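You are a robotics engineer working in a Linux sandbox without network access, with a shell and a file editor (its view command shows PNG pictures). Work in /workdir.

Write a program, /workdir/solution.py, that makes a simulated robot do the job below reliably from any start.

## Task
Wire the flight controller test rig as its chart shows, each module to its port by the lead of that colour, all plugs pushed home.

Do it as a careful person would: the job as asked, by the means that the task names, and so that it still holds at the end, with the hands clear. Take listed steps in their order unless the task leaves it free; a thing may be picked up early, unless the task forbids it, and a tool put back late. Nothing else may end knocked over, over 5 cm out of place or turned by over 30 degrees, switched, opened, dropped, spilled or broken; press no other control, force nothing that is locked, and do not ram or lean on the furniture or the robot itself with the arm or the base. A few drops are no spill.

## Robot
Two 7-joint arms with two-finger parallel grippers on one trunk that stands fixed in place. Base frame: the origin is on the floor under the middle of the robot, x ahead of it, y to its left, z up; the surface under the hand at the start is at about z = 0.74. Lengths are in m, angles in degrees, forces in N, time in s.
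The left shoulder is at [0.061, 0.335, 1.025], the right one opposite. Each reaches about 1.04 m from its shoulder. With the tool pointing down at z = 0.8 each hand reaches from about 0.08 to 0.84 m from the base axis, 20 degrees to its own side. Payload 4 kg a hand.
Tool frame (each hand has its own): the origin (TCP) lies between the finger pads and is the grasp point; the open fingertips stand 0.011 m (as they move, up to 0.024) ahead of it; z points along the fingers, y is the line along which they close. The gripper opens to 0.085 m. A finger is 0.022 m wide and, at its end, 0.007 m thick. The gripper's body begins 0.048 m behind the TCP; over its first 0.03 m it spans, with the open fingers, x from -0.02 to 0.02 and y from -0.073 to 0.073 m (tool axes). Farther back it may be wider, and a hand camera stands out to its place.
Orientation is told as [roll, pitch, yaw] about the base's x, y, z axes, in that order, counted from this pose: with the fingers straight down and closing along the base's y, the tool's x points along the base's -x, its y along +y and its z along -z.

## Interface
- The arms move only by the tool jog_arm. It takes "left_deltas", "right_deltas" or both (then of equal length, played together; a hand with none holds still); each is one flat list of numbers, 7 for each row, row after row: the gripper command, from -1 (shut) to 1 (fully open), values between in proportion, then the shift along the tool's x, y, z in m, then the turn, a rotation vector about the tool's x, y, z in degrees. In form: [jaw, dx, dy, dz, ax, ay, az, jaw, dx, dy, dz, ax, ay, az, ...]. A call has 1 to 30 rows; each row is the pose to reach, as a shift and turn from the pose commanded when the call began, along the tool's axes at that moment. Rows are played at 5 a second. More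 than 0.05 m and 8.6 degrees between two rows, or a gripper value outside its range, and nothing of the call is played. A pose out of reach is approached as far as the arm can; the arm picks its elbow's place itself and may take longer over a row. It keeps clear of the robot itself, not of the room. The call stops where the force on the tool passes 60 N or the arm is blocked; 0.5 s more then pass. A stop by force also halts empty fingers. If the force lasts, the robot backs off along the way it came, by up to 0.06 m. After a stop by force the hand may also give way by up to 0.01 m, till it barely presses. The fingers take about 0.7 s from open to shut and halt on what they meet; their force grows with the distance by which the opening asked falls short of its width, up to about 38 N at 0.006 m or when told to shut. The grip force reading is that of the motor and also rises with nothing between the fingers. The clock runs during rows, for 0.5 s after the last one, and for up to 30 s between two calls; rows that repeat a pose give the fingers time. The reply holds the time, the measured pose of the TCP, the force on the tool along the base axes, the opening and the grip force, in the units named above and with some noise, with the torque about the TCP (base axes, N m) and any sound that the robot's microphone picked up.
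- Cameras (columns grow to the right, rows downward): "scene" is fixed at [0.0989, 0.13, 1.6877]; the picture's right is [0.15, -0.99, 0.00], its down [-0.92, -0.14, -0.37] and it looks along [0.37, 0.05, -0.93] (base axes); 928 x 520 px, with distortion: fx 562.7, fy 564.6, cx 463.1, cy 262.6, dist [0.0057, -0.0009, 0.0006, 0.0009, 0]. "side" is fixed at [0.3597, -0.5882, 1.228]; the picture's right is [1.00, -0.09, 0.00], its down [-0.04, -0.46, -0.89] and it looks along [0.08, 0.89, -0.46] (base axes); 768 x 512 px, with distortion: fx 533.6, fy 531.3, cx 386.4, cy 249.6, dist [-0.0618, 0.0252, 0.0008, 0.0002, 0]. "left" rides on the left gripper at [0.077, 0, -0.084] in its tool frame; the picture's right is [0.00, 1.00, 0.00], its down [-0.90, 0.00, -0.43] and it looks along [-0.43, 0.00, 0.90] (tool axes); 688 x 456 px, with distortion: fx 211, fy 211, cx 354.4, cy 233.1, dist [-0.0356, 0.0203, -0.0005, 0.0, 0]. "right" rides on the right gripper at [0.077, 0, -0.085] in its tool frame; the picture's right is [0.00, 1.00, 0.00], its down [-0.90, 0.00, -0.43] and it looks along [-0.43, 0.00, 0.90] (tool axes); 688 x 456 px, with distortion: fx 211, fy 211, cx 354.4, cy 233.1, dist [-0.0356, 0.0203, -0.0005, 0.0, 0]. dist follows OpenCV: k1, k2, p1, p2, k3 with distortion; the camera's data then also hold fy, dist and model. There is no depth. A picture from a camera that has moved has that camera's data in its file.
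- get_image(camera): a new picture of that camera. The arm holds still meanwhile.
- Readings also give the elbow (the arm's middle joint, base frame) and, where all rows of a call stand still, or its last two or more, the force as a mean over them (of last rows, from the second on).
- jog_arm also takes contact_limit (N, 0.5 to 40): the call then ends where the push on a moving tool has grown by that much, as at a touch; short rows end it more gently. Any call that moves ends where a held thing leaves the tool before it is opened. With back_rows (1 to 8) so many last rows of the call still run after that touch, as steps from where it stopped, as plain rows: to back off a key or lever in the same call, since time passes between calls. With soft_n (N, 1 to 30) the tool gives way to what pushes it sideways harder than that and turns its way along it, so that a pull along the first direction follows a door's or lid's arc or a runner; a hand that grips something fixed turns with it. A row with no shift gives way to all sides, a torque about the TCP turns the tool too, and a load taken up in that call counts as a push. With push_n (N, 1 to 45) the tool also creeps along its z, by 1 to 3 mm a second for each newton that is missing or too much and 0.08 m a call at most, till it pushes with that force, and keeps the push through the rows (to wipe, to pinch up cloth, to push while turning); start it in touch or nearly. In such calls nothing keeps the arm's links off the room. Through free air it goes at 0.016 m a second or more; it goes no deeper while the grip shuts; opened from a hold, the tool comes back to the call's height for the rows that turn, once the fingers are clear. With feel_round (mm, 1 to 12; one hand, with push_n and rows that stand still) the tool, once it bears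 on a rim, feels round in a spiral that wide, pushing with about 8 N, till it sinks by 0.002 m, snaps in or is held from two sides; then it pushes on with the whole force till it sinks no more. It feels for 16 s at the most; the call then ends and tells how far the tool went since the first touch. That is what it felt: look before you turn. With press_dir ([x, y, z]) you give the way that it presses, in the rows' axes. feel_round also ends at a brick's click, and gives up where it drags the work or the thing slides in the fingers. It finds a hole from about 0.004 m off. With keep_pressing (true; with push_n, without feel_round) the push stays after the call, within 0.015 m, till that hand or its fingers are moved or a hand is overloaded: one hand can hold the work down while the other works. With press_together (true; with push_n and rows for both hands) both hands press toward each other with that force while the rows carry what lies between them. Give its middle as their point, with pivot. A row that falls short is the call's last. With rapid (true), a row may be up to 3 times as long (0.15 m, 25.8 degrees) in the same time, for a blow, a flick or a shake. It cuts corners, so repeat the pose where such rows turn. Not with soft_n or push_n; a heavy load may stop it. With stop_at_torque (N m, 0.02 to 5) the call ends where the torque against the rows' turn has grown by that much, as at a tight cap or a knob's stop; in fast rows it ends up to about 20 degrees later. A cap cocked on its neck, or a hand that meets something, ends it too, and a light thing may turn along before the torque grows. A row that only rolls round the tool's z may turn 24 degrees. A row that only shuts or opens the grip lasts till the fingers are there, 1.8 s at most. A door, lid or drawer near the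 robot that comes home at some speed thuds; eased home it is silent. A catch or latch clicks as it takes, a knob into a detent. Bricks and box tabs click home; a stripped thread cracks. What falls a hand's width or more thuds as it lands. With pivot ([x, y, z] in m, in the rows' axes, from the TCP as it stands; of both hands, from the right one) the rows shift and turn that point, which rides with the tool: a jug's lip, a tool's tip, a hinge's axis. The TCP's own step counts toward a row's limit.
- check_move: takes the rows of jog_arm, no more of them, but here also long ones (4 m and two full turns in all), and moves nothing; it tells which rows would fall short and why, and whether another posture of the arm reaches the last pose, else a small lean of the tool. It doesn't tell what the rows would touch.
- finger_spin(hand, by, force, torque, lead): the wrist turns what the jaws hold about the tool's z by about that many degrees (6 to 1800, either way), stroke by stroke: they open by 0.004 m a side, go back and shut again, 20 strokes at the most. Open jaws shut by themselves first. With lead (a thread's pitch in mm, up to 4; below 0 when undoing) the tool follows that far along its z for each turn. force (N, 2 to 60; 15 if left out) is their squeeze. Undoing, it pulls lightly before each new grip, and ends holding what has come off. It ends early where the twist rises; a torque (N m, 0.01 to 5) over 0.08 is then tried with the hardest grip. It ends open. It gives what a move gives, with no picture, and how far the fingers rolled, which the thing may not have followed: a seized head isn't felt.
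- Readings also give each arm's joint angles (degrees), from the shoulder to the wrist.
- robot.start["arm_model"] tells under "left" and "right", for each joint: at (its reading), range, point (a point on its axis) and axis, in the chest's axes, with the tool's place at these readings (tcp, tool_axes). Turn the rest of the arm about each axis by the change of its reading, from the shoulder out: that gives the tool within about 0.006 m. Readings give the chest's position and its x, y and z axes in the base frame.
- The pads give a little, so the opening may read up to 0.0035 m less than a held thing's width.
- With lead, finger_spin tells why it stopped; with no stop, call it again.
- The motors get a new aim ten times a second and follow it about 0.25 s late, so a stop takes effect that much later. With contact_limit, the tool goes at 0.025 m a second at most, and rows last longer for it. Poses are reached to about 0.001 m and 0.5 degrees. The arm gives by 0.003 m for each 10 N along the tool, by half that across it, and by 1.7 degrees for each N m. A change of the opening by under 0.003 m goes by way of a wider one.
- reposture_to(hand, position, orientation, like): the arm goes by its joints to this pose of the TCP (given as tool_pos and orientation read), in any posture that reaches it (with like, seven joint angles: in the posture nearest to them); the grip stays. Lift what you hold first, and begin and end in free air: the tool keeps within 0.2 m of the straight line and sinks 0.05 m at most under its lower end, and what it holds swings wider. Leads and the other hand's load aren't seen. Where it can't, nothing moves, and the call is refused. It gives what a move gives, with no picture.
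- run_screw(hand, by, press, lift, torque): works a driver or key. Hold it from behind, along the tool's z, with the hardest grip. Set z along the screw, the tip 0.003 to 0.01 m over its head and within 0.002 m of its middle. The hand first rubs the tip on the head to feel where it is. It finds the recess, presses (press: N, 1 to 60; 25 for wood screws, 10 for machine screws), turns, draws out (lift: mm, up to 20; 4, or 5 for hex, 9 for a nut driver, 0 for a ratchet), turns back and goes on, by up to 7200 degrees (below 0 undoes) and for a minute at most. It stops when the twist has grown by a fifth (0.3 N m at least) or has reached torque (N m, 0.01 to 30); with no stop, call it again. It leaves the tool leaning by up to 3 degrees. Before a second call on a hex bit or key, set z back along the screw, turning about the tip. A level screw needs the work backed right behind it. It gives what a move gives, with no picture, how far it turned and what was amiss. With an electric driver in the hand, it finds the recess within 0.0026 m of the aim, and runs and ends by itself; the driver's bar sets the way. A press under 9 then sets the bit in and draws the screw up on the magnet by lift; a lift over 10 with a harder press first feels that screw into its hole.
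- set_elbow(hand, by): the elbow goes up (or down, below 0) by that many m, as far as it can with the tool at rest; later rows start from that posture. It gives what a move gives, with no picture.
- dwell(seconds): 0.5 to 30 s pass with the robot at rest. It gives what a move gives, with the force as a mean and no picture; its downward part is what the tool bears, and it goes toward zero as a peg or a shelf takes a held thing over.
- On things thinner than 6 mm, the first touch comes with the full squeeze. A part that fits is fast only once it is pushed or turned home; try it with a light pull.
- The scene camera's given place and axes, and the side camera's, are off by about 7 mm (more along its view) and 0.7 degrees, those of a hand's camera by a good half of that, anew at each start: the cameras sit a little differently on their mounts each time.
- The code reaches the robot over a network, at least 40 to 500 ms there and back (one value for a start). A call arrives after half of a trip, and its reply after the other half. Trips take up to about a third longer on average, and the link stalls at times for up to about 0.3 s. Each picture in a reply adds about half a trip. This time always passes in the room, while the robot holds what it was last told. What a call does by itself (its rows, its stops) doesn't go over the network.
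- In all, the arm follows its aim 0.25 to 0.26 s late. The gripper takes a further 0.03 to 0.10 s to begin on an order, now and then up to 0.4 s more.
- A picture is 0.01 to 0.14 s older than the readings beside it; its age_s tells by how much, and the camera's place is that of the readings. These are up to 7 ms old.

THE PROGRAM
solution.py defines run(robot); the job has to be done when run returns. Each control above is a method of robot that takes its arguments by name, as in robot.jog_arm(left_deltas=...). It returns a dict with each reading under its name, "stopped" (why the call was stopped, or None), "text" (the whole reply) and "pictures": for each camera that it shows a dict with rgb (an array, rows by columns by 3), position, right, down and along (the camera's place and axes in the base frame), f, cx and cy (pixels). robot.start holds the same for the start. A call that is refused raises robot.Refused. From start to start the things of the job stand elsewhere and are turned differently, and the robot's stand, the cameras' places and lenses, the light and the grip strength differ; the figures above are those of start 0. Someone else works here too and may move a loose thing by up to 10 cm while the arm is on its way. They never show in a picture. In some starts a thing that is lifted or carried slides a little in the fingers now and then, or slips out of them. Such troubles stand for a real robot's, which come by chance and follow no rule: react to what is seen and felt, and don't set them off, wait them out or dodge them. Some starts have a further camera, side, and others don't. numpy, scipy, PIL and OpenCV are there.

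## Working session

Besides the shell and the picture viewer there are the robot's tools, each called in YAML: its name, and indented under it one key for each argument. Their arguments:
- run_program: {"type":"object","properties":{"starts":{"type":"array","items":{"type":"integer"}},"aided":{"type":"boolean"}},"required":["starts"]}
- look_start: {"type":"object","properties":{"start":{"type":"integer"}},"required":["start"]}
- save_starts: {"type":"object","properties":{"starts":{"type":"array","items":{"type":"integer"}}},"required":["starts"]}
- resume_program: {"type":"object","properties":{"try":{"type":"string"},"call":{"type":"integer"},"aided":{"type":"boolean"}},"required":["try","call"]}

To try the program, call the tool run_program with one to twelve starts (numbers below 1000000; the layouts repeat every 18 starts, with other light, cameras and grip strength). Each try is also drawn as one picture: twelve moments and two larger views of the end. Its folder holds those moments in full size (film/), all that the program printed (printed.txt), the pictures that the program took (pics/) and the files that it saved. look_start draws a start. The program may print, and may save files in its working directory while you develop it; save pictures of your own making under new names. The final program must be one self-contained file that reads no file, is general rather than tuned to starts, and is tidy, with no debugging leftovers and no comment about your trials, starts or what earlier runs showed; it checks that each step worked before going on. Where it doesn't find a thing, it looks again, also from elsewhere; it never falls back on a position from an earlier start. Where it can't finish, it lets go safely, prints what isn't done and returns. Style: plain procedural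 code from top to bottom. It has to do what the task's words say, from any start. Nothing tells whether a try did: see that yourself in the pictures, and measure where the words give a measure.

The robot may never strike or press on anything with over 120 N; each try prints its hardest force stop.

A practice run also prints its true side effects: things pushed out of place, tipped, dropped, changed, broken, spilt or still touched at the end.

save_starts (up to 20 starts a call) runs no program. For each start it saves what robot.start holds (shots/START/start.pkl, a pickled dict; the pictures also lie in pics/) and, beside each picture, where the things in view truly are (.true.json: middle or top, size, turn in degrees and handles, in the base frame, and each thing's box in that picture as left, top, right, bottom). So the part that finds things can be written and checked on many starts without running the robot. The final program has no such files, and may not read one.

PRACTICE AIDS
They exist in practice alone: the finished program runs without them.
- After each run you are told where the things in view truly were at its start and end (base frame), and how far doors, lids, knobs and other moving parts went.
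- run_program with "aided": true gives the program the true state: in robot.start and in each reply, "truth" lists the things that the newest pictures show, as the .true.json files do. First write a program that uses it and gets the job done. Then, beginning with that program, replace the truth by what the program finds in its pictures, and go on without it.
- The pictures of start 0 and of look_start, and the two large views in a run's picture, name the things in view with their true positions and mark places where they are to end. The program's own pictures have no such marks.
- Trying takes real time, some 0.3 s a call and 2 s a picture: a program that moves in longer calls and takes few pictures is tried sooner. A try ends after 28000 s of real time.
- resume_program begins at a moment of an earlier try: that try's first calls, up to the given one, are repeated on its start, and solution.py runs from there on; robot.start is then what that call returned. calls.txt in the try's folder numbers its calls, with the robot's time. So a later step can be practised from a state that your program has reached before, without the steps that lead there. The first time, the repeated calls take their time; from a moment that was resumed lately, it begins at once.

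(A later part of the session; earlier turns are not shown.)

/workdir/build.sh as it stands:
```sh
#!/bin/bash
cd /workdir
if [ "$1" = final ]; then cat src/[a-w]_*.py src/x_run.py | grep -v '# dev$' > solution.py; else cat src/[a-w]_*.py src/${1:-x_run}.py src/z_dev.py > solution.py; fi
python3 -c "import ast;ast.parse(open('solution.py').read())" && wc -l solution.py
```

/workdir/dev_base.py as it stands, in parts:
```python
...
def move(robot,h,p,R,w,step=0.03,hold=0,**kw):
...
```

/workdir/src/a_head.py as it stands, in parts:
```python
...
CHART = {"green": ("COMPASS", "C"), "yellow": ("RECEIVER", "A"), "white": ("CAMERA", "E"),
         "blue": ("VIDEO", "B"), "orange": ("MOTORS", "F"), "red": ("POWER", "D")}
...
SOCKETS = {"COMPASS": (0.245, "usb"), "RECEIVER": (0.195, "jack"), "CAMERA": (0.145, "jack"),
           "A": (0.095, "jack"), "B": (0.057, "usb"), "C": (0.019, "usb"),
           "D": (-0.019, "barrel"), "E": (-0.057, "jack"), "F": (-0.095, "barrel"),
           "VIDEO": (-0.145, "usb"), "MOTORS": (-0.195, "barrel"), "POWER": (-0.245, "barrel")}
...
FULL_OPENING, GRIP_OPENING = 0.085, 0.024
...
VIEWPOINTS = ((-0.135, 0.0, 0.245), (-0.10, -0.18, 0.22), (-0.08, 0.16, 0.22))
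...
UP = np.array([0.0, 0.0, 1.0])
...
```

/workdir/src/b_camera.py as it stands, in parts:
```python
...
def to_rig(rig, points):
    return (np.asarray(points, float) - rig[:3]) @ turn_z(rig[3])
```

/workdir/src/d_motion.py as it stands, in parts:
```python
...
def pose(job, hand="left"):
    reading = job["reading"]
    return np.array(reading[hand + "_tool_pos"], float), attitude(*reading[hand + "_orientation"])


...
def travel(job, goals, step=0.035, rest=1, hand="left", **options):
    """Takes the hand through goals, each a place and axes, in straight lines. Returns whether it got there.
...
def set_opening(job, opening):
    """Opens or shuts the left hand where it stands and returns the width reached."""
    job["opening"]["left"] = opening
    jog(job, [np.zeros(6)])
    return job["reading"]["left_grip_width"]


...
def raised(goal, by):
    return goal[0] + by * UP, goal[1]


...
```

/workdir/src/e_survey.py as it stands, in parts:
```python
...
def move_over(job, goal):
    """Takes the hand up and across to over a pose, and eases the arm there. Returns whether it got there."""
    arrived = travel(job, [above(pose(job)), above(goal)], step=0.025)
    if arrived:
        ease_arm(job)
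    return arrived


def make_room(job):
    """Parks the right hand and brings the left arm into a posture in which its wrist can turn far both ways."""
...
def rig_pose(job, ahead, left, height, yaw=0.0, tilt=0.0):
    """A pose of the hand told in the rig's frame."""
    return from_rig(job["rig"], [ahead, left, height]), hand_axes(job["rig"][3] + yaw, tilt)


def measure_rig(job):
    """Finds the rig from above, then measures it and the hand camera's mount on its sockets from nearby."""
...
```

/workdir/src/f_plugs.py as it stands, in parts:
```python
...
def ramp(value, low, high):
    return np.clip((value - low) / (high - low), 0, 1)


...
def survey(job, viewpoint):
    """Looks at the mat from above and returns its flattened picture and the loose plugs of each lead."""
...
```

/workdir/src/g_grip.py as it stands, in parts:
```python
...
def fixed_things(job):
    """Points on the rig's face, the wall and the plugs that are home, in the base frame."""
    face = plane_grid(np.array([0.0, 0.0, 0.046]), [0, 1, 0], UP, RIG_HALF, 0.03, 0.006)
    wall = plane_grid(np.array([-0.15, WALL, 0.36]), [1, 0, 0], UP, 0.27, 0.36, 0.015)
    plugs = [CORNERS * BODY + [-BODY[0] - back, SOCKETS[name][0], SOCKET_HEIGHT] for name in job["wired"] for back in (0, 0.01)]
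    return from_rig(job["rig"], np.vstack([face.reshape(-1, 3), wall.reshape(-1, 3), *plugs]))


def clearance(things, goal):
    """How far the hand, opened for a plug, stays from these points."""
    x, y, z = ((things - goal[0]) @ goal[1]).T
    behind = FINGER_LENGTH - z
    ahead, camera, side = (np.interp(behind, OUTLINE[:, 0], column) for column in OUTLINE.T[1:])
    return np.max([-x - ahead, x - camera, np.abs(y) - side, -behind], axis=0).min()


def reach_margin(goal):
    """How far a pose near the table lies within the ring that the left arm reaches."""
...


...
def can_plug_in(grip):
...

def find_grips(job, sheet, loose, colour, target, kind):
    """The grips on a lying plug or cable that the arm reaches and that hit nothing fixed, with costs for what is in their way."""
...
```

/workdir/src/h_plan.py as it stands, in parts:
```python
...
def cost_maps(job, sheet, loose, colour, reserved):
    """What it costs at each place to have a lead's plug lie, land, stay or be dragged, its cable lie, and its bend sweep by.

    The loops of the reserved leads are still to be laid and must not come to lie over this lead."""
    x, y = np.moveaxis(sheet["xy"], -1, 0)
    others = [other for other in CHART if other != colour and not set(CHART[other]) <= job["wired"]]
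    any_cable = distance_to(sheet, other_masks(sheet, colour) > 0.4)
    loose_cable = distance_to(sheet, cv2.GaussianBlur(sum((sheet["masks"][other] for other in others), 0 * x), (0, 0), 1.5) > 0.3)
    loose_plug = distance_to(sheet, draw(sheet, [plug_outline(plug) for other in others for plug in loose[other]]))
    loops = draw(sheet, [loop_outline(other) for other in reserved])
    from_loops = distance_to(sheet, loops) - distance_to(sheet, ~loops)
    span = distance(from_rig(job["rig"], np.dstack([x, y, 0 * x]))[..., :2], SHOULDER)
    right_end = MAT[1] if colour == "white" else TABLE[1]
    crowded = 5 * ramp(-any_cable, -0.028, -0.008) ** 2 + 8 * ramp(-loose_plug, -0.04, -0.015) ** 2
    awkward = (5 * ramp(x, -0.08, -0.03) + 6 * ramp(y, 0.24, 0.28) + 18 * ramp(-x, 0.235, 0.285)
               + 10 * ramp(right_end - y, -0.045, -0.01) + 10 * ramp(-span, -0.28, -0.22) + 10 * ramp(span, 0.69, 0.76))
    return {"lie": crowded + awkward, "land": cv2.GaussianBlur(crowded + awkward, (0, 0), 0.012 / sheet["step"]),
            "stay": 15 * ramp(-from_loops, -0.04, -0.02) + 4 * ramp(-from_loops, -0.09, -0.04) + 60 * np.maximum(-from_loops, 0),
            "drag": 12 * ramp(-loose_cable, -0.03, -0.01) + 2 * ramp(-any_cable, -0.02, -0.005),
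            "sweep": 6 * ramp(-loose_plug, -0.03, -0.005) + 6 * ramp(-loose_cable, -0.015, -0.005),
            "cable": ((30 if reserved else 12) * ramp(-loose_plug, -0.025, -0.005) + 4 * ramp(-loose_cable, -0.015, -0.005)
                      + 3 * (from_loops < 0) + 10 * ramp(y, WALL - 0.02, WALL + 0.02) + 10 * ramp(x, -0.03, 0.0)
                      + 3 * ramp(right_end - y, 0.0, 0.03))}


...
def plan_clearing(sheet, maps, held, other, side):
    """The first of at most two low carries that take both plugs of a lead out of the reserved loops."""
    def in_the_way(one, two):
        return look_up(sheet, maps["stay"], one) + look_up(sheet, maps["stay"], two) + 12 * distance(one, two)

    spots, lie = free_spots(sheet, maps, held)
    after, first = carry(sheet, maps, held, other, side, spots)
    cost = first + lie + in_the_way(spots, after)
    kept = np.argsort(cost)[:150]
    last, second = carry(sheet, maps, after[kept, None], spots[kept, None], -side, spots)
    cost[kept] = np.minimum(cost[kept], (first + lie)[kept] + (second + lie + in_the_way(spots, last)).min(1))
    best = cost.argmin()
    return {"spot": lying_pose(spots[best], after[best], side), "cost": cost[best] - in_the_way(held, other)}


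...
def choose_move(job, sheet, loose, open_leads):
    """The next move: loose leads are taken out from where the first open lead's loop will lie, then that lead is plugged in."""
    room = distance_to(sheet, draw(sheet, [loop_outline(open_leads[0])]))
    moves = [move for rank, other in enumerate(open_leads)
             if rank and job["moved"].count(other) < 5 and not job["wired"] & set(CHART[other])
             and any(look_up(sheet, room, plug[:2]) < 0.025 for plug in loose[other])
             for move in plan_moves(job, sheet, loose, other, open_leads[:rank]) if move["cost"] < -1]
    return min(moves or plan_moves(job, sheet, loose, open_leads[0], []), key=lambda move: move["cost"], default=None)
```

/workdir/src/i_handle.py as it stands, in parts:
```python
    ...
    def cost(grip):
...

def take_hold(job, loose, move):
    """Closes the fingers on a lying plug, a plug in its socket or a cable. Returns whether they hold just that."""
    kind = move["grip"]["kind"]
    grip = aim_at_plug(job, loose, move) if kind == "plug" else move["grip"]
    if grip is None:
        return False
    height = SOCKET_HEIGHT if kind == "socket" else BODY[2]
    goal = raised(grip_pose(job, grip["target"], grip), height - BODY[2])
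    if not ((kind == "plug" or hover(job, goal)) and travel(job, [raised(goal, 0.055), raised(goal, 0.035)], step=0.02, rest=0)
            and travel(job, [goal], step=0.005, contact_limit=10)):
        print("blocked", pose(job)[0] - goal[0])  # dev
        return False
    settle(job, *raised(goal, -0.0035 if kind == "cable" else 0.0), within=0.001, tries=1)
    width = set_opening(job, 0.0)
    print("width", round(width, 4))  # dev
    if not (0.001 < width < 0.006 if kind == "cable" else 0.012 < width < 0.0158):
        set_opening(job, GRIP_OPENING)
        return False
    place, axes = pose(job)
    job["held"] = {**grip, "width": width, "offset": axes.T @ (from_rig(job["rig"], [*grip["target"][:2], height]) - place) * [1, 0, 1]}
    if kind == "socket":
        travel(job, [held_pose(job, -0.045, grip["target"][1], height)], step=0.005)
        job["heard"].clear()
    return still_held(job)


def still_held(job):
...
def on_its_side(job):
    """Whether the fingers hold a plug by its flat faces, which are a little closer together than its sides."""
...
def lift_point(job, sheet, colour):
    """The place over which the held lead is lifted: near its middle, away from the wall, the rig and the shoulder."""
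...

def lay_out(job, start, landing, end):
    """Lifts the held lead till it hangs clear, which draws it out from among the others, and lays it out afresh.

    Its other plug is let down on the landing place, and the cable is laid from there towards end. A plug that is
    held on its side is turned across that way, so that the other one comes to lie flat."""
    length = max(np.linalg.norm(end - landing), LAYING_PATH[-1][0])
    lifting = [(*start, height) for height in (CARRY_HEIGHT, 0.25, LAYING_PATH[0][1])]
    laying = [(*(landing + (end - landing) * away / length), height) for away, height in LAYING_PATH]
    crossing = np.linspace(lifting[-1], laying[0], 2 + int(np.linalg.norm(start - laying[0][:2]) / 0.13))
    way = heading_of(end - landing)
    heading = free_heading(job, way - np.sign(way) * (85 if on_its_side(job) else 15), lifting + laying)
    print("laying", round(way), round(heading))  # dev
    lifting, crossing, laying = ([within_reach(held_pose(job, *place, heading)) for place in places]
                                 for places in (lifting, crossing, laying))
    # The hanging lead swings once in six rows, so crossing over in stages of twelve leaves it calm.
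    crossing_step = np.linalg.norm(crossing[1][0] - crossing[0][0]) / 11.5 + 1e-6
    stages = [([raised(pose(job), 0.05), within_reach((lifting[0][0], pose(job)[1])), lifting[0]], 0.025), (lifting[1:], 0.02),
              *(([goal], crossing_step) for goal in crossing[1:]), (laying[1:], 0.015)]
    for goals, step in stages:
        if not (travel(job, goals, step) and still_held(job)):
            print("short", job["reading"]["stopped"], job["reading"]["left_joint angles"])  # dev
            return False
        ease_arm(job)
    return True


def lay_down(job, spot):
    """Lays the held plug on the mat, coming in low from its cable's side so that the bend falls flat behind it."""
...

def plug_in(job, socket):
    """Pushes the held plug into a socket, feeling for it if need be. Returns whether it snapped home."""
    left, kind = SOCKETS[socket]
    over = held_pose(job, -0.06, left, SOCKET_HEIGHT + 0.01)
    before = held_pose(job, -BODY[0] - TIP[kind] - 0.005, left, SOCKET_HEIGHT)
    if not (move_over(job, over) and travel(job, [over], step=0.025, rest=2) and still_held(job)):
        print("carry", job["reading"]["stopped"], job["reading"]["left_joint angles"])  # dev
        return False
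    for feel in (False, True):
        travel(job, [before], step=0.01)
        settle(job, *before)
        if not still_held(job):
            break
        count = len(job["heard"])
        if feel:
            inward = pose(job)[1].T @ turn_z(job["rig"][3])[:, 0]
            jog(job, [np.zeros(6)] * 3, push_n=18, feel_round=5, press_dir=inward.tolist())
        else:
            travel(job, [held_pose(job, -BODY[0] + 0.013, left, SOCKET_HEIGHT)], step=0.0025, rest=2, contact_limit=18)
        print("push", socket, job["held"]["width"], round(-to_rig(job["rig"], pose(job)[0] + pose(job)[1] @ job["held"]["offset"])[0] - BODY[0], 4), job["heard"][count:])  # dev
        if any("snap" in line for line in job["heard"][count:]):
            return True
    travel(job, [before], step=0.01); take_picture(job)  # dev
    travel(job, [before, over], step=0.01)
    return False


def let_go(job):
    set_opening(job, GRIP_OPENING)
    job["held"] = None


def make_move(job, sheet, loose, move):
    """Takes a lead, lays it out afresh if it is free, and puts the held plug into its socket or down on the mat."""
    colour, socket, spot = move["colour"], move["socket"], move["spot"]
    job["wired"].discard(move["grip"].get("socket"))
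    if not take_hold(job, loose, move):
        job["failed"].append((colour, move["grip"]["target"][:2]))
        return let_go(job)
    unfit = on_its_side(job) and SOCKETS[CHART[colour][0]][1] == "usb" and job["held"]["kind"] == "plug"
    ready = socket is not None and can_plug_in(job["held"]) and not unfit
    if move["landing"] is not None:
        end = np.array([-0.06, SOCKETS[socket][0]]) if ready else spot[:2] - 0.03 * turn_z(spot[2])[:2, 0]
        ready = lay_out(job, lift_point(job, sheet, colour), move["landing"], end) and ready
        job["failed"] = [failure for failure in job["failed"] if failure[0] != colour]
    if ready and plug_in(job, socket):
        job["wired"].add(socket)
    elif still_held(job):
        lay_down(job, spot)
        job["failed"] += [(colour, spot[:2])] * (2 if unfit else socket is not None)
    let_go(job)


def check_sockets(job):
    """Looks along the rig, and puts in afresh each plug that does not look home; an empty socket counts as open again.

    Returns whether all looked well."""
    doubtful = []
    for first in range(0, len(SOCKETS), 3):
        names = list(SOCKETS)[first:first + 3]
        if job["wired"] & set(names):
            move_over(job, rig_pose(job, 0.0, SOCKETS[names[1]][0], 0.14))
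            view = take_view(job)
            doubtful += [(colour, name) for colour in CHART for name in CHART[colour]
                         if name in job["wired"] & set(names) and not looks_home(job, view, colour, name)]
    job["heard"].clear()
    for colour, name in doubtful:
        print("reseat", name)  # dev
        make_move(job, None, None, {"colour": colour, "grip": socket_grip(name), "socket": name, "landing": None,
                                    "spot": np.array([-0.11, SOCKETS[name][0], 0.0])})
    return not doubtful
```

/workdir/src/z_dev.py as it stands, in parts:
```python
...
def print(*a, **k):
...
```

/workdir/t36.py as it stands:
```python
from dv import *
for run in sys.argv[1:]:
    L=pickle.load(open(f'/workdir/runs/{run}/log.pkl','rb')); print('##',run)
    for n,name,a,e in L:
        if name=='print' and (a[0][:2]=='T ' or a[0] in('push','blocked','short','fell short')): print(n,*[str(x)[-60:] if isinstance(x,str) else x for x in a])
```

```bash
cd /workdir && python3 - <<'E'
p='/workdir/src/h_plan.py'; s=open(p).read()
s=s.replace('''"cost": cost[best] - in_the_way(held, other)}''','''"cost": cost[best], "present": in_the_way(held, other)}''')
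s=s.replace('''if move["cost"] < -1]''','''if move["cost"] < move["present"] - 1]''')
s=s.replace('''"sweep": 6 * ramp(-loose_plug''','''"sweep": 12 * ramp(-loose_plug''')
open(p,'w').write(s)
p='/workdir/src/i_handle.py'; s=open(p).read()
s=s.replace('''def take_hold(job, loose, move):''','''def wipe_down(job, goal):
    """Strokes a plug down onto the mat with a light grip, in case its cable holds its tail up."""
    travel(job, [raised(goal, 0.006)])
    set_opening(job, max(set_opening(job, 0.0), 0.012) - 0.0008)
    print("T light", job["reading"]["left_grip_width"], job["reading"]["left_grasp_force"])  # dev
    travel(job, [raised(goal, -0.002)], step=0.002, rest=2)
    print("T wiped", ((pose(job)[0] - goal[0]) * 1000).round(1), job["reading"]["left_ft_force"], job["reading"]["left_grip_width"], job["reading"]["stopped"])  # dev


def take_hold(job, loose, move):''')
s=s.replace('''    width = set_opening(job, 0.0)
    print("width"''','''    if kind == "plug" and any(colour == move["colour"] for colour, _ in job["failed"]):
        wipe_down(job, goal)
    width = set_opening(job, 0.0)
    print("width"''')
s=s.replace('''def lay_out(job, start, landing, end):
    """Lifts the held lead till it hangs clear, which draws it out from among the others, and lays it out afresh.

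    Its other plug is let down on the landing place, and the cable is laid from there towards end. A plug that is
    held on its side is turned across that way, so that the other one comes to lie flat."""''','''def lay_out(job, start, landing, end, skew):
    """Lifts the held lead till it hangs clear, which draws it out from among the others, and lays it out afresh.

    Its other plug is let down on the landing place, and the cable is laid from there towards end, with the held
    plug turned from that way by skew."""''')
s=s.replace('''np.sign(way) * (85 if on_its_side(job) else 15)''','''np.sign(way) * skew''')
s=s.replace('''def plug_in(job, socket):''','''def tip_over(job, way):
    """Leans a plug that stands on its side past its edge, so that it falls on a flat face when it is let go."""
    place, axes = pose(job)
    middle, lengthwise = place + axes @ job["held"]["offset"], np.cross(axes[:, 1], UP)
    for angle in way * np.array([45, 30, -45, -30]):
        leaned = Rotation.from_rotvec(lengthwise * angle, degrees=True).as_matrix() @ axes
        goal = middle + 0.01 * UP - leaned @ job["held"]["offset"], leaned
        if clearance(fixed_things(job), goal) > 0.008 and reach_margin(goal) > 0.01:
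            print("tip", angle)  # dev
            if travel(job, [raised((place, axes), 0.025), raised(goal, 0.012)], step=0.01):
                travel(job, [goal], step=0.005, contact_limit=6)
            return


def plug_in(job, socket):''')
a=s.index('def let_go(job):'); b=s.index('def check_sockets')
s=s[:a]+'''def let_go(job):
    set_opening(job, GRIP_OPENING)
    job["held"] = None


def leave_on_mat(job):
    """Lets go, draws the fingers back a little and spreads them, so that nothing stays caught between them."""
    let_go(job)
    place, axes = pose(job)
    travel(job, [(place - 0.025 * axes[:, 2], axes)], step=0.01, rest=0)
    set_opening(job, 0.036)
    job["opening"]["left"] = GRIP_OPENING


def make_move(job, sheet, loose, move):
    """Takes a lead and puts the held plug into its socket, after a lift-out if that is planned, or else down on the mat."""
    colour, socket, spot = move["colour"], move["socket"], move["spot"]
    tries = job["moved"].count(colour)
    job["wired"].discard(move["grip"].get("socket"))
    if not take_hold(job, loose, move):
        job["failed"].append((colour, move["grip"]["target"][:2]))
        return let_go(job)
    unfit = on_its_side(job) and SOCKETS[CHART[colour][0]][1] == "usb" and job["held"]["kind"] == "plug"
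    ready = socket is not None and can_plug_in(job["held"]) and not unfit
    if ready and move["landing"] is not None:
        skew = (15, 50, -10)[tries % 3] if job["held"]["kind"] == "socket" else 15
        ready = lay_out(job, lift_point(job, sheet, colour), move["landing"], np.array([-0.06, SOCKETS[socket][0]]), skew)
        spot = move["late_spot"]
    if ready and plug_in(job, socket):
        job["wired"].add(socket)
        return let_go(job)
    if still_held(job):
        lay_down(job, spot)
        if unfit:
            tip_over(job, (-1) ** tries)
    if socket is not None:
        job["failed"].append((colour, spot[:2]))
    leave_on_mat(job)


'''+s[b:]
open(p,'w').write(s)
E
cat > src/x_test.py <<'E'


def truth_of(job, colour):
    job["robot"].get_image(camera="left")
    out = []
    for t in getattr(job["robot"], "truth", []):
        if t["name"] == colour + " plug":
            out.append((np.round(to_rig(job["rig"], t["centre"]) * 1000).tolist(), t.get("yaw"), t.get("tilt")))
    return out


def grab(job, colour, near, socket=None):
    sheet, loose = survey(job, VIEWPOINTS[0])
    print("state", set(job["wired"]), [], loose)
    plug = min(loose[colour], key=lambda p: np.linalg.norm(p[:2] - near))
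    grip = min(find_grips(job, sheet, loose, colour, plug, "plug"), key=lambda g: g["cost"])
    print("T before", truth_of(job, colour))
    ok = take_hold(job, loose, {"colour": colour, "grip": grip, "socket": socket, "spot": plug[:3]})
    print("T grab", colour, plug, ok, job["reading"]["left_grip_width"], truth_of(job, colour))
    return ok, sheet


def run(robot):
    job = {"robot": robot, "reading": robot.start, "opening": {"left": FULL_OPENING, "right": FULL_OPENING},
           "heard": [], "mount": np.zeros(6), "rig": None, "held": None, "wired": set(), "failed": [], "moved": []}
    make_room(job)
    measure_rig(job)
    let_go(job)
    job["failed"] = [("white", np.zeros(2)), ("blue", np.zeros(2))]
    ok, sheet = grab(job, "white", np.array([-0.1, 0.1]), "E")
    if ok:
        spot = np.array([-0.21, 0.0, 0.0])
        lay_out(job, lift_point(job, sheet, "white"), np.array([-0.2, 0.22]), spot[:2], 15)
        lay_down(job, spot)
        leave_on_mat(job)
        for _ in range(3):
            ok, sheet = grab(job, "white", spot[:2], "E")
            if not ok:
                break
            done = plug_in(job, "E")
            print("T plugged", done)
            if done:
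                job["wired"].add("E")
                break
            lay_down(job, spot)
            leave_on_mat(job)
    let_go(job)
    ok, sheet = grab(job, "blue", np.array([-0.1, -0.1]), "VIDEO")
    if ok:
        near = np.array([-0.15, -0.34])
        lay_out(job, lift_point(job, sheet, "blue"), near, np.array([-0.06, -0.145]), 85)
        if plug_in(job, "VIDEO"):
            job["wired"].add("VIDEO")
        let_go(job)
        for k in range(4):
            ok, sheet = grab(job, "blue", near, "B")
            if ok:
                spot = np.array([-0.17, -0.30, -60.0])
                lay_down(job, spot)
                tip_over(job, (-1) ** k)
                near = spot[:2]
            leave_on_mat(job)
    move_over(job, rig_pose(job, *VIEWPOINTS[0]))
    print("END")
E
./build.sh x_test; sed -i "s/'short',/'short','tip',/" t36.py
```

```text
1223 solution.py
```

run_program:
  starts: [0,6,7]
  aided: true

```text
start 0: the program ran to its end; ended at 351 s after 199 calls; force stops 0; side effects: none; picture: runs/016_start0/film.png
truly, at the start (base frame, m): green lead middle [0.319, 0.224, 0.742]; green plug middle [0.423, 0.238, 0.746], turned -94.0 degrees; green plug middle [0.421, 0.196, 0.746], turned -94.0 degrees; yellow lead middle [0.318, 0.0, 0.743]; yellow plug middle [0.404, 0.055, 0.746], turned -73.0 degrees; yellow plug middle [0.429, 0.023, 0.747], turned -72.0 degrees; white lead middle [0.371, 0.393, 0.742]; white plug middle [0.459, 0.457, 0.746], turned -65.0 degrees; white plug middle [0.477, 0.419, 0.746], turned -65.0 degrees; blue lead middle [0.337, -0.135, 0.742]; blue plug middle [0.416, -0.066, 0.746], turned -60.0 degrees; blue plug middle [0.437, -0.102, 0.746], turned -60.0 degrees; orange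 lead middle [0.311, 0.323, 0.742]; orange plug middle [0.418, 0.326, 0.746], turned -100.0 degrees; orange plug middle [0.41, 0.284, 0.746], turned -100.0 degrees; red lead middle [0.405, 0.012, 0.742]
truly, at the end (base frame, m): green lead middle [0.319, 0.223, 0.744]; green plug middle [0.423, 0.238, 0.746], turned -94.0 degrees; green plug middle [0.421, 0.196, 0.747], turned -93.0 degrees; yellow lead middle [0.319, 0.013, 0.743]; yellow plug middle [0.412, 0.064, 0.746], turned -80.0 degrees; yellow plug middle [0.429, 0.022, 0.746], turned -70.0 degrees; white lead middle [0.383, 0.179, 0.749]; white plug middle [0.309, 0.34, 0.75], turned 6.0 degrees; white plug middle [0.536, 0.098, 0.776], turned -90.0 degrees; blue lead middle [0.391, -0.011, 0.753]; blue plug middle [0.533, 0.01, 0.776], turned -90.0 degrees; blue plug middle [0.374, -0.146, 0.746], turned -163.0 degrees; orange lead middle [0.311, 0.323, 0.742]; orange plug middle [0.418, 0.326, 0.746], turned -100.0 degrees; orange plug middle [0.41, 0.284, 0.746], turned -100.0 degrees; red lead middle [0.405, 0.013, 0.742]
[199] END
real time 659

start 6: the program ran to its end; ended at 316 s after 155 calls; force stops 0; side effects: none; picture: runs/016_start6/film.png
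truly, at the start (base frame, m): green lead middle [0.445, 0.185, 0.742]; green plug middle [0.548, 0.206, 0.746], turned -90.0 degrees; green plug middle [0.548, 0.164, 0.746], turned -90.0 degrees; yellow lead middle [0.436, 0.006, 0.742]; yellow plug middle [0.544, 0.016, 0.746], turned -96.0 degrees; yellow plug middle [0.54, -0.026, 0.746], turned -96.0 degrees; white lead middle [0.397, 0.449, 0.742]; white plug middle [0.502, 0.419, 0.746], turned -120.0 degrees; white plug middle [0.481, 0.382, 0.746], turned -120.0 degrees; blue lead middle [0.396, -0.074, 0.742]; blue plug middle [0.501, -0.071, 0.746], turned -100.0 degrees; blue plug middle [0.494, -0.112, 0.746], turned -100.0 degrees; orange lead middle [0.439, 0.253, 0.742]; orange plug middle [0.532, 0.304, 0.746], turned -72.0 degrees; orange plug middle [0.544, 0.264, 0.746], turned -72.0 degrees; red lead middle [0.489, 0.089, 0.742]
truly, at the end (base frame, m): green lead middle [0.445, 0.185, 0.742]; green plug middle [0.548, 0.206, 0.746], turned -90.0 degrees; green plug middle [0.548, 0.164, 0.746], turned -90.0 degrees; yellow lead middle [0.437, 0.012, 0.742]; yellow plug middle [0.544, 0.017, 0.746], turned -104.0 degrees; yellow plug middle [0.54, -0.026, 0.746], turned -96.0 degrees; white lead middle [0.398, 0.45, 0.742]; white plug middle [0.502, 0.419, 0.746], turned -120.0 degrees; white plug middle [0.484, 0.386, 0.746], turned -117.0 degrees; blue lead middle [0.491, -0.012, 0.751]; blue plug middle [0.633, 0.01, 0.776], turned -90.0 degrees; blue plug middle [0.471, -0.147, 0.746], turned -166.0 degrees; orange lead middle [0.439, 0.253, 0.742]; orange plug middle [0.532, 0.304, 0.746], turned -72.0 degrees; orange plug middle [0.544, 0.264, 0.746], turned -72.0 degrees; red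 lead middle [0.489, 0.089, 0.742]
[155] END
real time 516

start 7: the program ran to its end; ended at 349 s after 195 calls; force stops 0; side effects: none; picture: runs/016_start7/film.png
truly, at the start (base frame, m): green lead middle [0.429, 0.203, 0.742]; green plug middle [0.531, 0.224, 0.746], turned -86.0 degrees; green plug middle [0.533, 0.187, 0.746], turned -94.0 degrees; yellow lead middle [0.403, 0.04, 0.742]; yellow plug middle [0.511, 0.031, 0.746], turned -106.0 degrees; yellow plug middle [0.5, -0.01, 0.746], turned -106.0 degrees; white lead middle [0.477, 0.417, 0.742]; white plug middle [0.584, 0.439, 0.746], turned -90.0 degrees; white plug middle [0.584, 0.397, 0.746], turned -90.0 degrees; blue lead middle [0.505, -0.044, 0.742]; blue plug middle [0.59, 0.023, 0.746], turned -75.0 degrees; blue plug middle [0.601, -0.018, 0.746], turned -75.0 degrees; orange lead middle [0.47, 0.287, 0.742]; orange plug middle [0.565, 0.335, 0.746], turned -73.0 degrees; orange plug middle [0.576, 0.295, 0.746], turned -76.0 degrees; red lead middle [0.492, 0.093, 0.742]
truly, at the end (base frame, m): green lead middle [0.43, 0.204, 0.742]; green plug middle [0.532, 0.224, 0.746], turned -87.0 degrees; green plug middle [0.533, 0.187, 0.746], turned -94.0 degrees; yellow lead middle [0.401, 0.04, 0.742]; yellow plug middle [0.512, 0.032, 0.746], turned -108.0 degrees; yellow plug middle [0.488, -0.027, 0.746], turned -114.0 degrees; white lead middle [0.481, 0.165, 0.75]; white plug middle [0.397, 0.32, 0.747], turned 19.0 degrees; white plug middle [0.636, 0.098, 0.776], turned -90.0 degrees; blue lead middle [0.49, -0.017, 0.75]; blue plug middle [0.633, 0.01, 0.776], turned -90.0 degrees; blue plug middle [0.466, -0.148, 0.746], turned -175.0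 degrees; orange lead middle [0.47, 0.286, 0.742]; orange plug middle [0.565, 0.335, 0.746], turned -73.0 degrees; orange plug middle [0.576, 0.295, 0.746], turned -76.0 degrees; red lead middle [0.492, 0.093, 0.742]
[195] END
real time 639
```

```bash
cd /workdir && python3 t36.py 016_start0 016_start6 016_start7 | cut -c1-200
```

```text
## 016_start0
24 T before [([-88.0, 301.0, 6.0], -65.0, 90), ([-70.0, 263.0, 6.0], -65.0, 90)]
33 T light 0.0141 2.2
34 T wiped [-0.3 -0.5 -1. ] [-0.4, 0.1, 3.1] 0.0141 None
36 T grab white [-0.0733  0.2626 24.8884  0.0424] True 0.0141 [([-88.0, 301.0, 6.0], -65.0, 90), ([-70.0, 263.0, 6.0], -65.0, 90)]
53 T before [([-249.0, 197.0, 11.0], 58.0, 67), ([-209.0, 3.0, 9.0], -92.0, 74)]
62 T light 0.0137 3.3
63 T wiped [-0.2 -0.2 -1.4] [-0.2, 0.4, 3.1] 0.0137 None
65 T grab white [-0.2105  0.0021 -2.3407  0.0392] True 0.0137 [([-249.0, 197.0, 11.0], 58.0, 67), ([-209.0, 3.0, 6.0], -92.0, 90)]
72 push E 0.0137 -0.0002 ['heard: snap']
72 T plugged True
76 T before [([-132.0, -222.0, 6.0], -60.0, 90), ([-111.0, -258.0, 6.0], -60.0, 90)]
86 T light 0.0139 2.5
87 T wiped [-0.2 -0.9  0.8] [-0.2, 0.6, 3.2] 0.0139 None
89 T grab blue [-0.1312 -0.2196 30.6455  0.0322] True 0.0139 [([-132.0, -222.0, 6.0], -60.0, 90), ([-111.0, -258.0, 6.0], -60.0, 90)]
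101 push VIDEO 0.0139 0.0014 ['heard: snap']
106 T before [([-15.0, -146.0, 36.0], -90.0, 90), ([-173.0, -263.0, 6.0], -163.0, 90)]
115 T light 0.0137 3.0
116 T wiped [ 1.  -1.   0.4] [-0.5, -0.7, 4.6] 0.0137 None
118 T grab blue [ -0.1725  -0.2632 -72.925    0.0197] True 0.0137 [([-15.0, -146.0, 36.0], -90.0, 90), ([-172.0, -264.0, 6.0], -163.0, 90)]
121 tip 45
130 T before [([-15.0, -146.0, 36.0], -90.0, 90), ([-167.0, -300.0, 6.0], -164.0, 90)]
139 T light 0.014 2.6
140 T wiped [ 1.8 -0.5 -0.9] [0.3, 0.0, 3.6] 0.014 None
142 T grab blue [ -0.1663  -0.2994 -73.4306   0.0314] True 0.014 [([-15.0, -146.0, 36.0], -90.0, 90), ([-165.0, -300.0, 6.0], -163.0, 90)]
145 tip -45
154 T before [([-15.0, -146.0, 36.0], -90.0, 90), ([-177.0, -303.0, 6.0], -167.0, 90)]
162 T light 0.0139 1.5
163 T wiped [-0.1 -0.6 -1.2] [0.0, 0.5, 2.9] 0.0139 None
165 T grab blue [ -0.1761  -0.3025 -76.3535   0.0322] True 0.0139 [([-15.0, -146.0, 36.0], -90.0, 90), ([-176.0, -303.0, 6.0], -166.0, 90)]
168 tip 45
177 T before [([-15.0, -146.0, 36.0], -90.0, 90), ([-164.0, -300.0, 6.0], -162.0, 90)]
186 T light 0.014 1.6
187 T wiped [ 0.3 -0.8 -0.1] [-0.6, -0.2, 1.5] 0.014 None
189 T grab blue [ -0.1633  -0.2995 -72.6735   0.0318] True 0.014 [([-15.0, -146.0, 36.0], -90.0, 90), ([-163.0, -301.0, 6.0], -162.0, 90)]
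192 tip -45
## 016_start6
23 T before [([-146.0, 264.0, 5.0], -120.0, 90), ([-167.0, 227.0, 5.0], -120.0, 90)]
32 T light 0.0106 0.0
33 T wiped [1.9 1.  6.4] [-1.6, 0.1, 17.0] 0.0116 None
36 T grab white [ -0.1681   0.2275 -29.7416   0.0811] False 0.0238 [([-146.0, 264.0, 5.0], -120.0, 90), ([-164.0, 231.0, 5.0], -117.0, 90)]
42 T before [([-146.0, -226.0, 5.0], -100.0, 90), ([-153.0, -267.0, 5.0], -100.0, 90)]
51 T light 0.0133 1.4
52 T wiped [ 0.7 -1.2 -0.4] [0.2, 0.0, 2.7] 0.0143 None
54 T grab blue [-0.1451 -0.226  -9.7313  0.0275] True 0.0143 [([-145.0, -227.0, 5.0], -100.0, 90), ([-153.0, -267.0, 5.0], -100.0, 90)]
66 push VIDEO 0.0143 0.0014 ['heard: snap']
71 T before [([-14.0, -145.0, 35.0], -90.0, 90), ([-172.0, -260.0, 5.0], -160.0, 90)]
79 T light 0.0139 1.9
80 T wiped [-0.1 -0.1 -0.9] [0.7, 0.1, 3.7] 0.0139 None
82 T grab blue [ -0.1723  -0.2614 -69.548    0.0201] True 0.0139 [([-14.0, -145.0, 35.0], -90.0, 90), ([-172.0, -261.0, 5.0], -160.0, 90)]
85 tip 45
94 T before [([-14.0, -145.0, 35.0], -90.0, 90), ([-164.0, -299.0, 5.0], -158.0, 90)]
102 T light 0.0109 0.1
103 T wiped [ 0.8 -0.2  6.8] [-1.9, 3.5, 15.6] 0.0111 None
106 T grab blue [ -0.1641  -0.2994 -67.8243   0.0313] False 0.0243 [([-14.0, -145.0, 35.0], -90.0, 90), ([-169.0, -304.0, 7.0], -162.0, 90)]
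112 T before [([-14.0, -145.0, 35.0], -90.0, 90), ([-172.0, -304.0, 5.0], -163.0, 90)]
120 T light 0.014 1.0
121 T wiped [ 0.3 -0.2 -1.2] [0.3, 0.1, 1.8] 0.014 None
123 T grab blue [ -0.172   -0.3038 -72.757    0.0312] True 0.014 [([-14.0, -145.0, 35.0], -90.0, 90), ([-172.0, -304.0, 5.0], -163.0, 90)]
126 tip 45
135 T before [([-14.0, -145.0, 35.0], -90.0, 90), ([-165.0, -299.0, 5.0], -159.0, 90)]
143 T light 0.0141 0.4
144 T wiped [ 0.7 -0.6 -2.1] [0.0, -0.2, -0.2] 0.0141 None
146 T grab blue [ -0.1644  -0.2996 -69.53     0.032 ] True 0.0141 [([-14.0, -145.0, 35.0], -90.0, 90), ([-164.0, -300.0, 6.0], -159.0, 90)]
149 tip -45
## 016_start7
23 T before [([-64.0, 284.0, 6.0], -90.0, 90), ([-64.0, 242.0, 6.0], -90.0, 90)]
33 T light 0.0138 2.0
34 T wiped [-0.2 -0.5 -1.9] [0.2, -0.3, 2.1] 0.0138 None
36 T grab white [-0.0659  0.2413  0.8882  0.0343] True 0.0138 [([-64.0, 284.0, 6.0], -90.0, 90), ([-64.0, 241.0, 6.0], -90.0, 90)]
52 T before [([-258.0, 174.0, 7.0], -43.0, 90), ([-209.0, 0.0, 9.0], -91.0, 76)]
60 T light 0.0138 2.4
61 T wiped [-0.  -0.1 -1.9] [-0.2, 0.1, 0.5] 0.0138 None
63 T grab white [-0.2103 -0.0009 -0.8531  0.0415] True 0.0138 [([-258.0, 174.0, 6.0], -43.0, 90), ([-208.0, -1.0, 7.0], -91.0, 89)]
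70 push E 0.0138 -0.0004 ['heard: snap']
70 T plugged True
74 T before [([-57.0, -132.0, 6.0], -75.0, 90), ([-46.0, -173.0, 6.0], -75.0, 90)]
83 T light 0.0135 2.4
84 T wiped [ 1.8 -0.6 -0.5] [-0.2, -0.1, 4.1] 0.014 None
86 T grab blue [-0.057  -0.1318 14.7852  0.0242] True 0.014 [([-56.0, -133.0, 6.0], -75.0, 90), ([-46.0, -173.0, 6.0], -75.0, 90)]
100 push VIDEO 0.014 0.0015 ['heard: snap']
104 T before [([-14.0, -145.0, 36.0], -90.0, 90), ([-162.0, -275.0, 6.0], -162.0, 90)]
113 T light 0.0138 1.7
114 T wiped [-0.4 -0.  -1.3] [-0.2, -0.6, 0.9] 0.0138 None
116 T grab blue [ -0.1629  -0.2756 -71.9537   0.017 ] True 0.0138 [([-14.0, -145.0, 36.0], -90.0, 90), ([-163.0, -276.0, 7.0], -163.0, 90)]
119 tip 45
128 T before [([-14.0, -145.0, 36.0], -90.0, 90), ([-167.0, -300.0, 6.0], -169.0, 90)]
136 T light 0.0142 0.4
137 T wiped [-0.3  0.8 -1.2] [-0.3, 0.3, 0.5] 0.0142 None
139 T grab blue [ -0.1676  -0.2994 -78.4054   0.0334] True 0.0142 [([-14.0, -145.0, 36.0], -90.0, 90), ([-167.0, -301.0, 7.0], -169.0, 90)]
142 tip -45
150 T before [([-14.0, -145.0, 36.0], -90.0, 90), ([-175.0, -302.0, 6.0], -173.0, 90)]
159 T light 0.014 1.9
160 T wiped [ 1.   0.5 -1.5] [1.8, -0.7, 2.2] 0.014 None
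162 T grab blue [ -0.1753  -0.3019 -82.2966   0.0341] True 0.014 [([-14.0, -145.0, 36.0], -90.0, 90), ([-174.0, -303.0, 7.0], -172.0, 90)]
165 tip 45
174 T before [([-14.0, -145.0, 36.0], -90.0, 90), ([-164.0, -300.0, 6.0], -166.0, 90)]
183 T light 0.014 1.6
184 T wiped [-0.3  0.4 -2.5] [-0.2, -0.2, 0.3] 0.014 None
186 T grab blue [ -0.165   -0.299  -75.6982   0.034 ] True 0.014 [([-14.0, -145.0, 36.0], -90.0, 90), ([-165.0, -300.0, 7.0], -166.0, 90)]
189 tip -45
```

```bash
cd /workdir && for r in 19 21 22 24 27 28 30; do echo "## $r"; python3 lg.py 014_start$r | grep -E '^[0-9]+ (MISS [a-z0-9,]+ )?[BG]' | head -9 | cut -c1-110; done; python3 t35.py 014_start23 660 800 a.png; python3 t35.py 014_start35 0 300 b.png;
```

```text
## 19
23 B(61,-193,17)>(225,-15,3)/(210,-270) c1 L100/85 land+20,+27,h-46
166 G(91,58,-6)>COMPASS/(75,45) c6 g[0,-4,7,0,2.2] L86/71 land+29,-13,h-76
187 G(104,32,-76)>C
297 B(230,-242,-47)>VIDEO/(105,30) c1 L-76/-61 land+36,+0,h58
322 B(141,30,58)>B g[0,-4,7,0,3.0] gap2.1
## 21
133 G(96,42,-42)>C/(90,195) c12 g[0,-4,7,0,12.4] blocked [-0.0006 -0.0001  0.004 ] land-14,-136,h-36
143 G-cable(136,75,-43)>C/(90,195) c15 w1.0 land-14,-136,h-39
155 G-cable(174,118,-40)>C/(90,195) c18 w2.8 L-117/-77 land+21,-260,h-90
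175 G(111,-65,-90)>COMPASS/(90,0) c4 L83/68 land-14,+43,h-29
197 G(76,43,-29)>C
331 B(193,-203,13)>B/(90,-150) c4 g[0,-7,7,0,3.9] L82/67 land+44,-45,h-77
358 B(134,-195,-77)>VIDEO g[0,-4,7,0,3.0]
## 22
45 B(34,-202,-11)>(165,-45,3)/(150,-300) c3 g[0,-14,7,0,1.5] L100/85 land+1,+5,h-48
184 G(94,38,-3)>C/(105,210) c0 g[0,-7,7,0,2.1] L-77/-39 land+48,-41,h87
207 G(153,169,87)>COMPASS
329 B(166,-43,43)>B/(90,-150) c0 L82/67 gap6.9 NOSNAP land+3,+24,h-53
360 B(93,-126,-53)>VIDEO
## 24
180 G(101,50,0)>COMPASS/(105,15) c0 g[0,-7,7,0,2.2] L79/64 land+29,-2,h-71
204 G(134,13,-71)>C
723 B(145,-219,-7)>B/(90,-150) c1 g[0,-4,7,0,3.0] L82/67 land+26,-26,h-64
745 B(116,-176,-64)>VIDEO g[0,-7,7,0,2.3] gap2.3 NOSNAP gap2.2 NOSNAP
767 B(96,-134,-36)>VIDEO
## 27
157 G(103,21,-22)>C/(105,210) c0 L-77/-39 land+34,-36,h86
182 G(139,174,86)>COMPASS
733 B(96,-249,2)>B/(90,-150) c2 g[0,-4,7,0,3.0] L82/67 land+23,-26,h-72
759 B(113,-176,-72)>VIDEO g[0,-4,7,0,3.0] NOSNAP NOSNAP
788 B(182,-70,-61)>VIDEO g[0,-4,7,0,2.9]
## 28
23 B(90,-235,35)>(90,-345,48)/(225,-225) c2 L-51/-36 land+10,-4,h81
178 G(68,20,19)>C/(120,195) c2 g[0,-4,7,0,6.8] blocked [ 0.0016 -0.002   0.0049] land-46,-145,h32
186 G(74,50,32)>COMPASS/(90,15) c6 g[0,-4,7,0,4.5] blocked [-0.0002 -0.0005  0.005 ] land-22,+5,h19
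194 G(68,20,19)>C/(120,195) c15 g[0,13,7,0,4.5] w12.9 L-117/-32 REFUSED211 it found no way there; nothing move
219 G(199,162,36)>COMPASS/(90,15) c5 g[0,-4,0,8,2.1] L83/68 land+25,+12,h-93
242 G(115,27,-93)>C w13.3
257 G-socket(14,245,0)>C/(120,195) c9 !!258:thud !!263:pop L-71/-21 land+52,-53,h17
277 G(172,142,17)>COMPASS g[0,-4,-6,0,1.7] w13.2
289 G-socket(14,19,0)>C/(135,210) c9 !!296:pop L-69/-40 land+43,-40,h11
## 30
23 MISS y0 B(55,-191,9)>(225,-15,4)/(210,-255) c2 L101/86 land+4,+13,h-53
156 G(71,57,31)>COMPASS/(90,0) c1 L83/68 land+15,-1,h-68
179 G(105,-1,-68)>C
350 B(240,-9,40)>B/(90,-150) c0 L82/67 land+35,-13,h-65
374 B(125,-163,-65)>VIDEO gap3.9 NOSNAP gap-2.2
```

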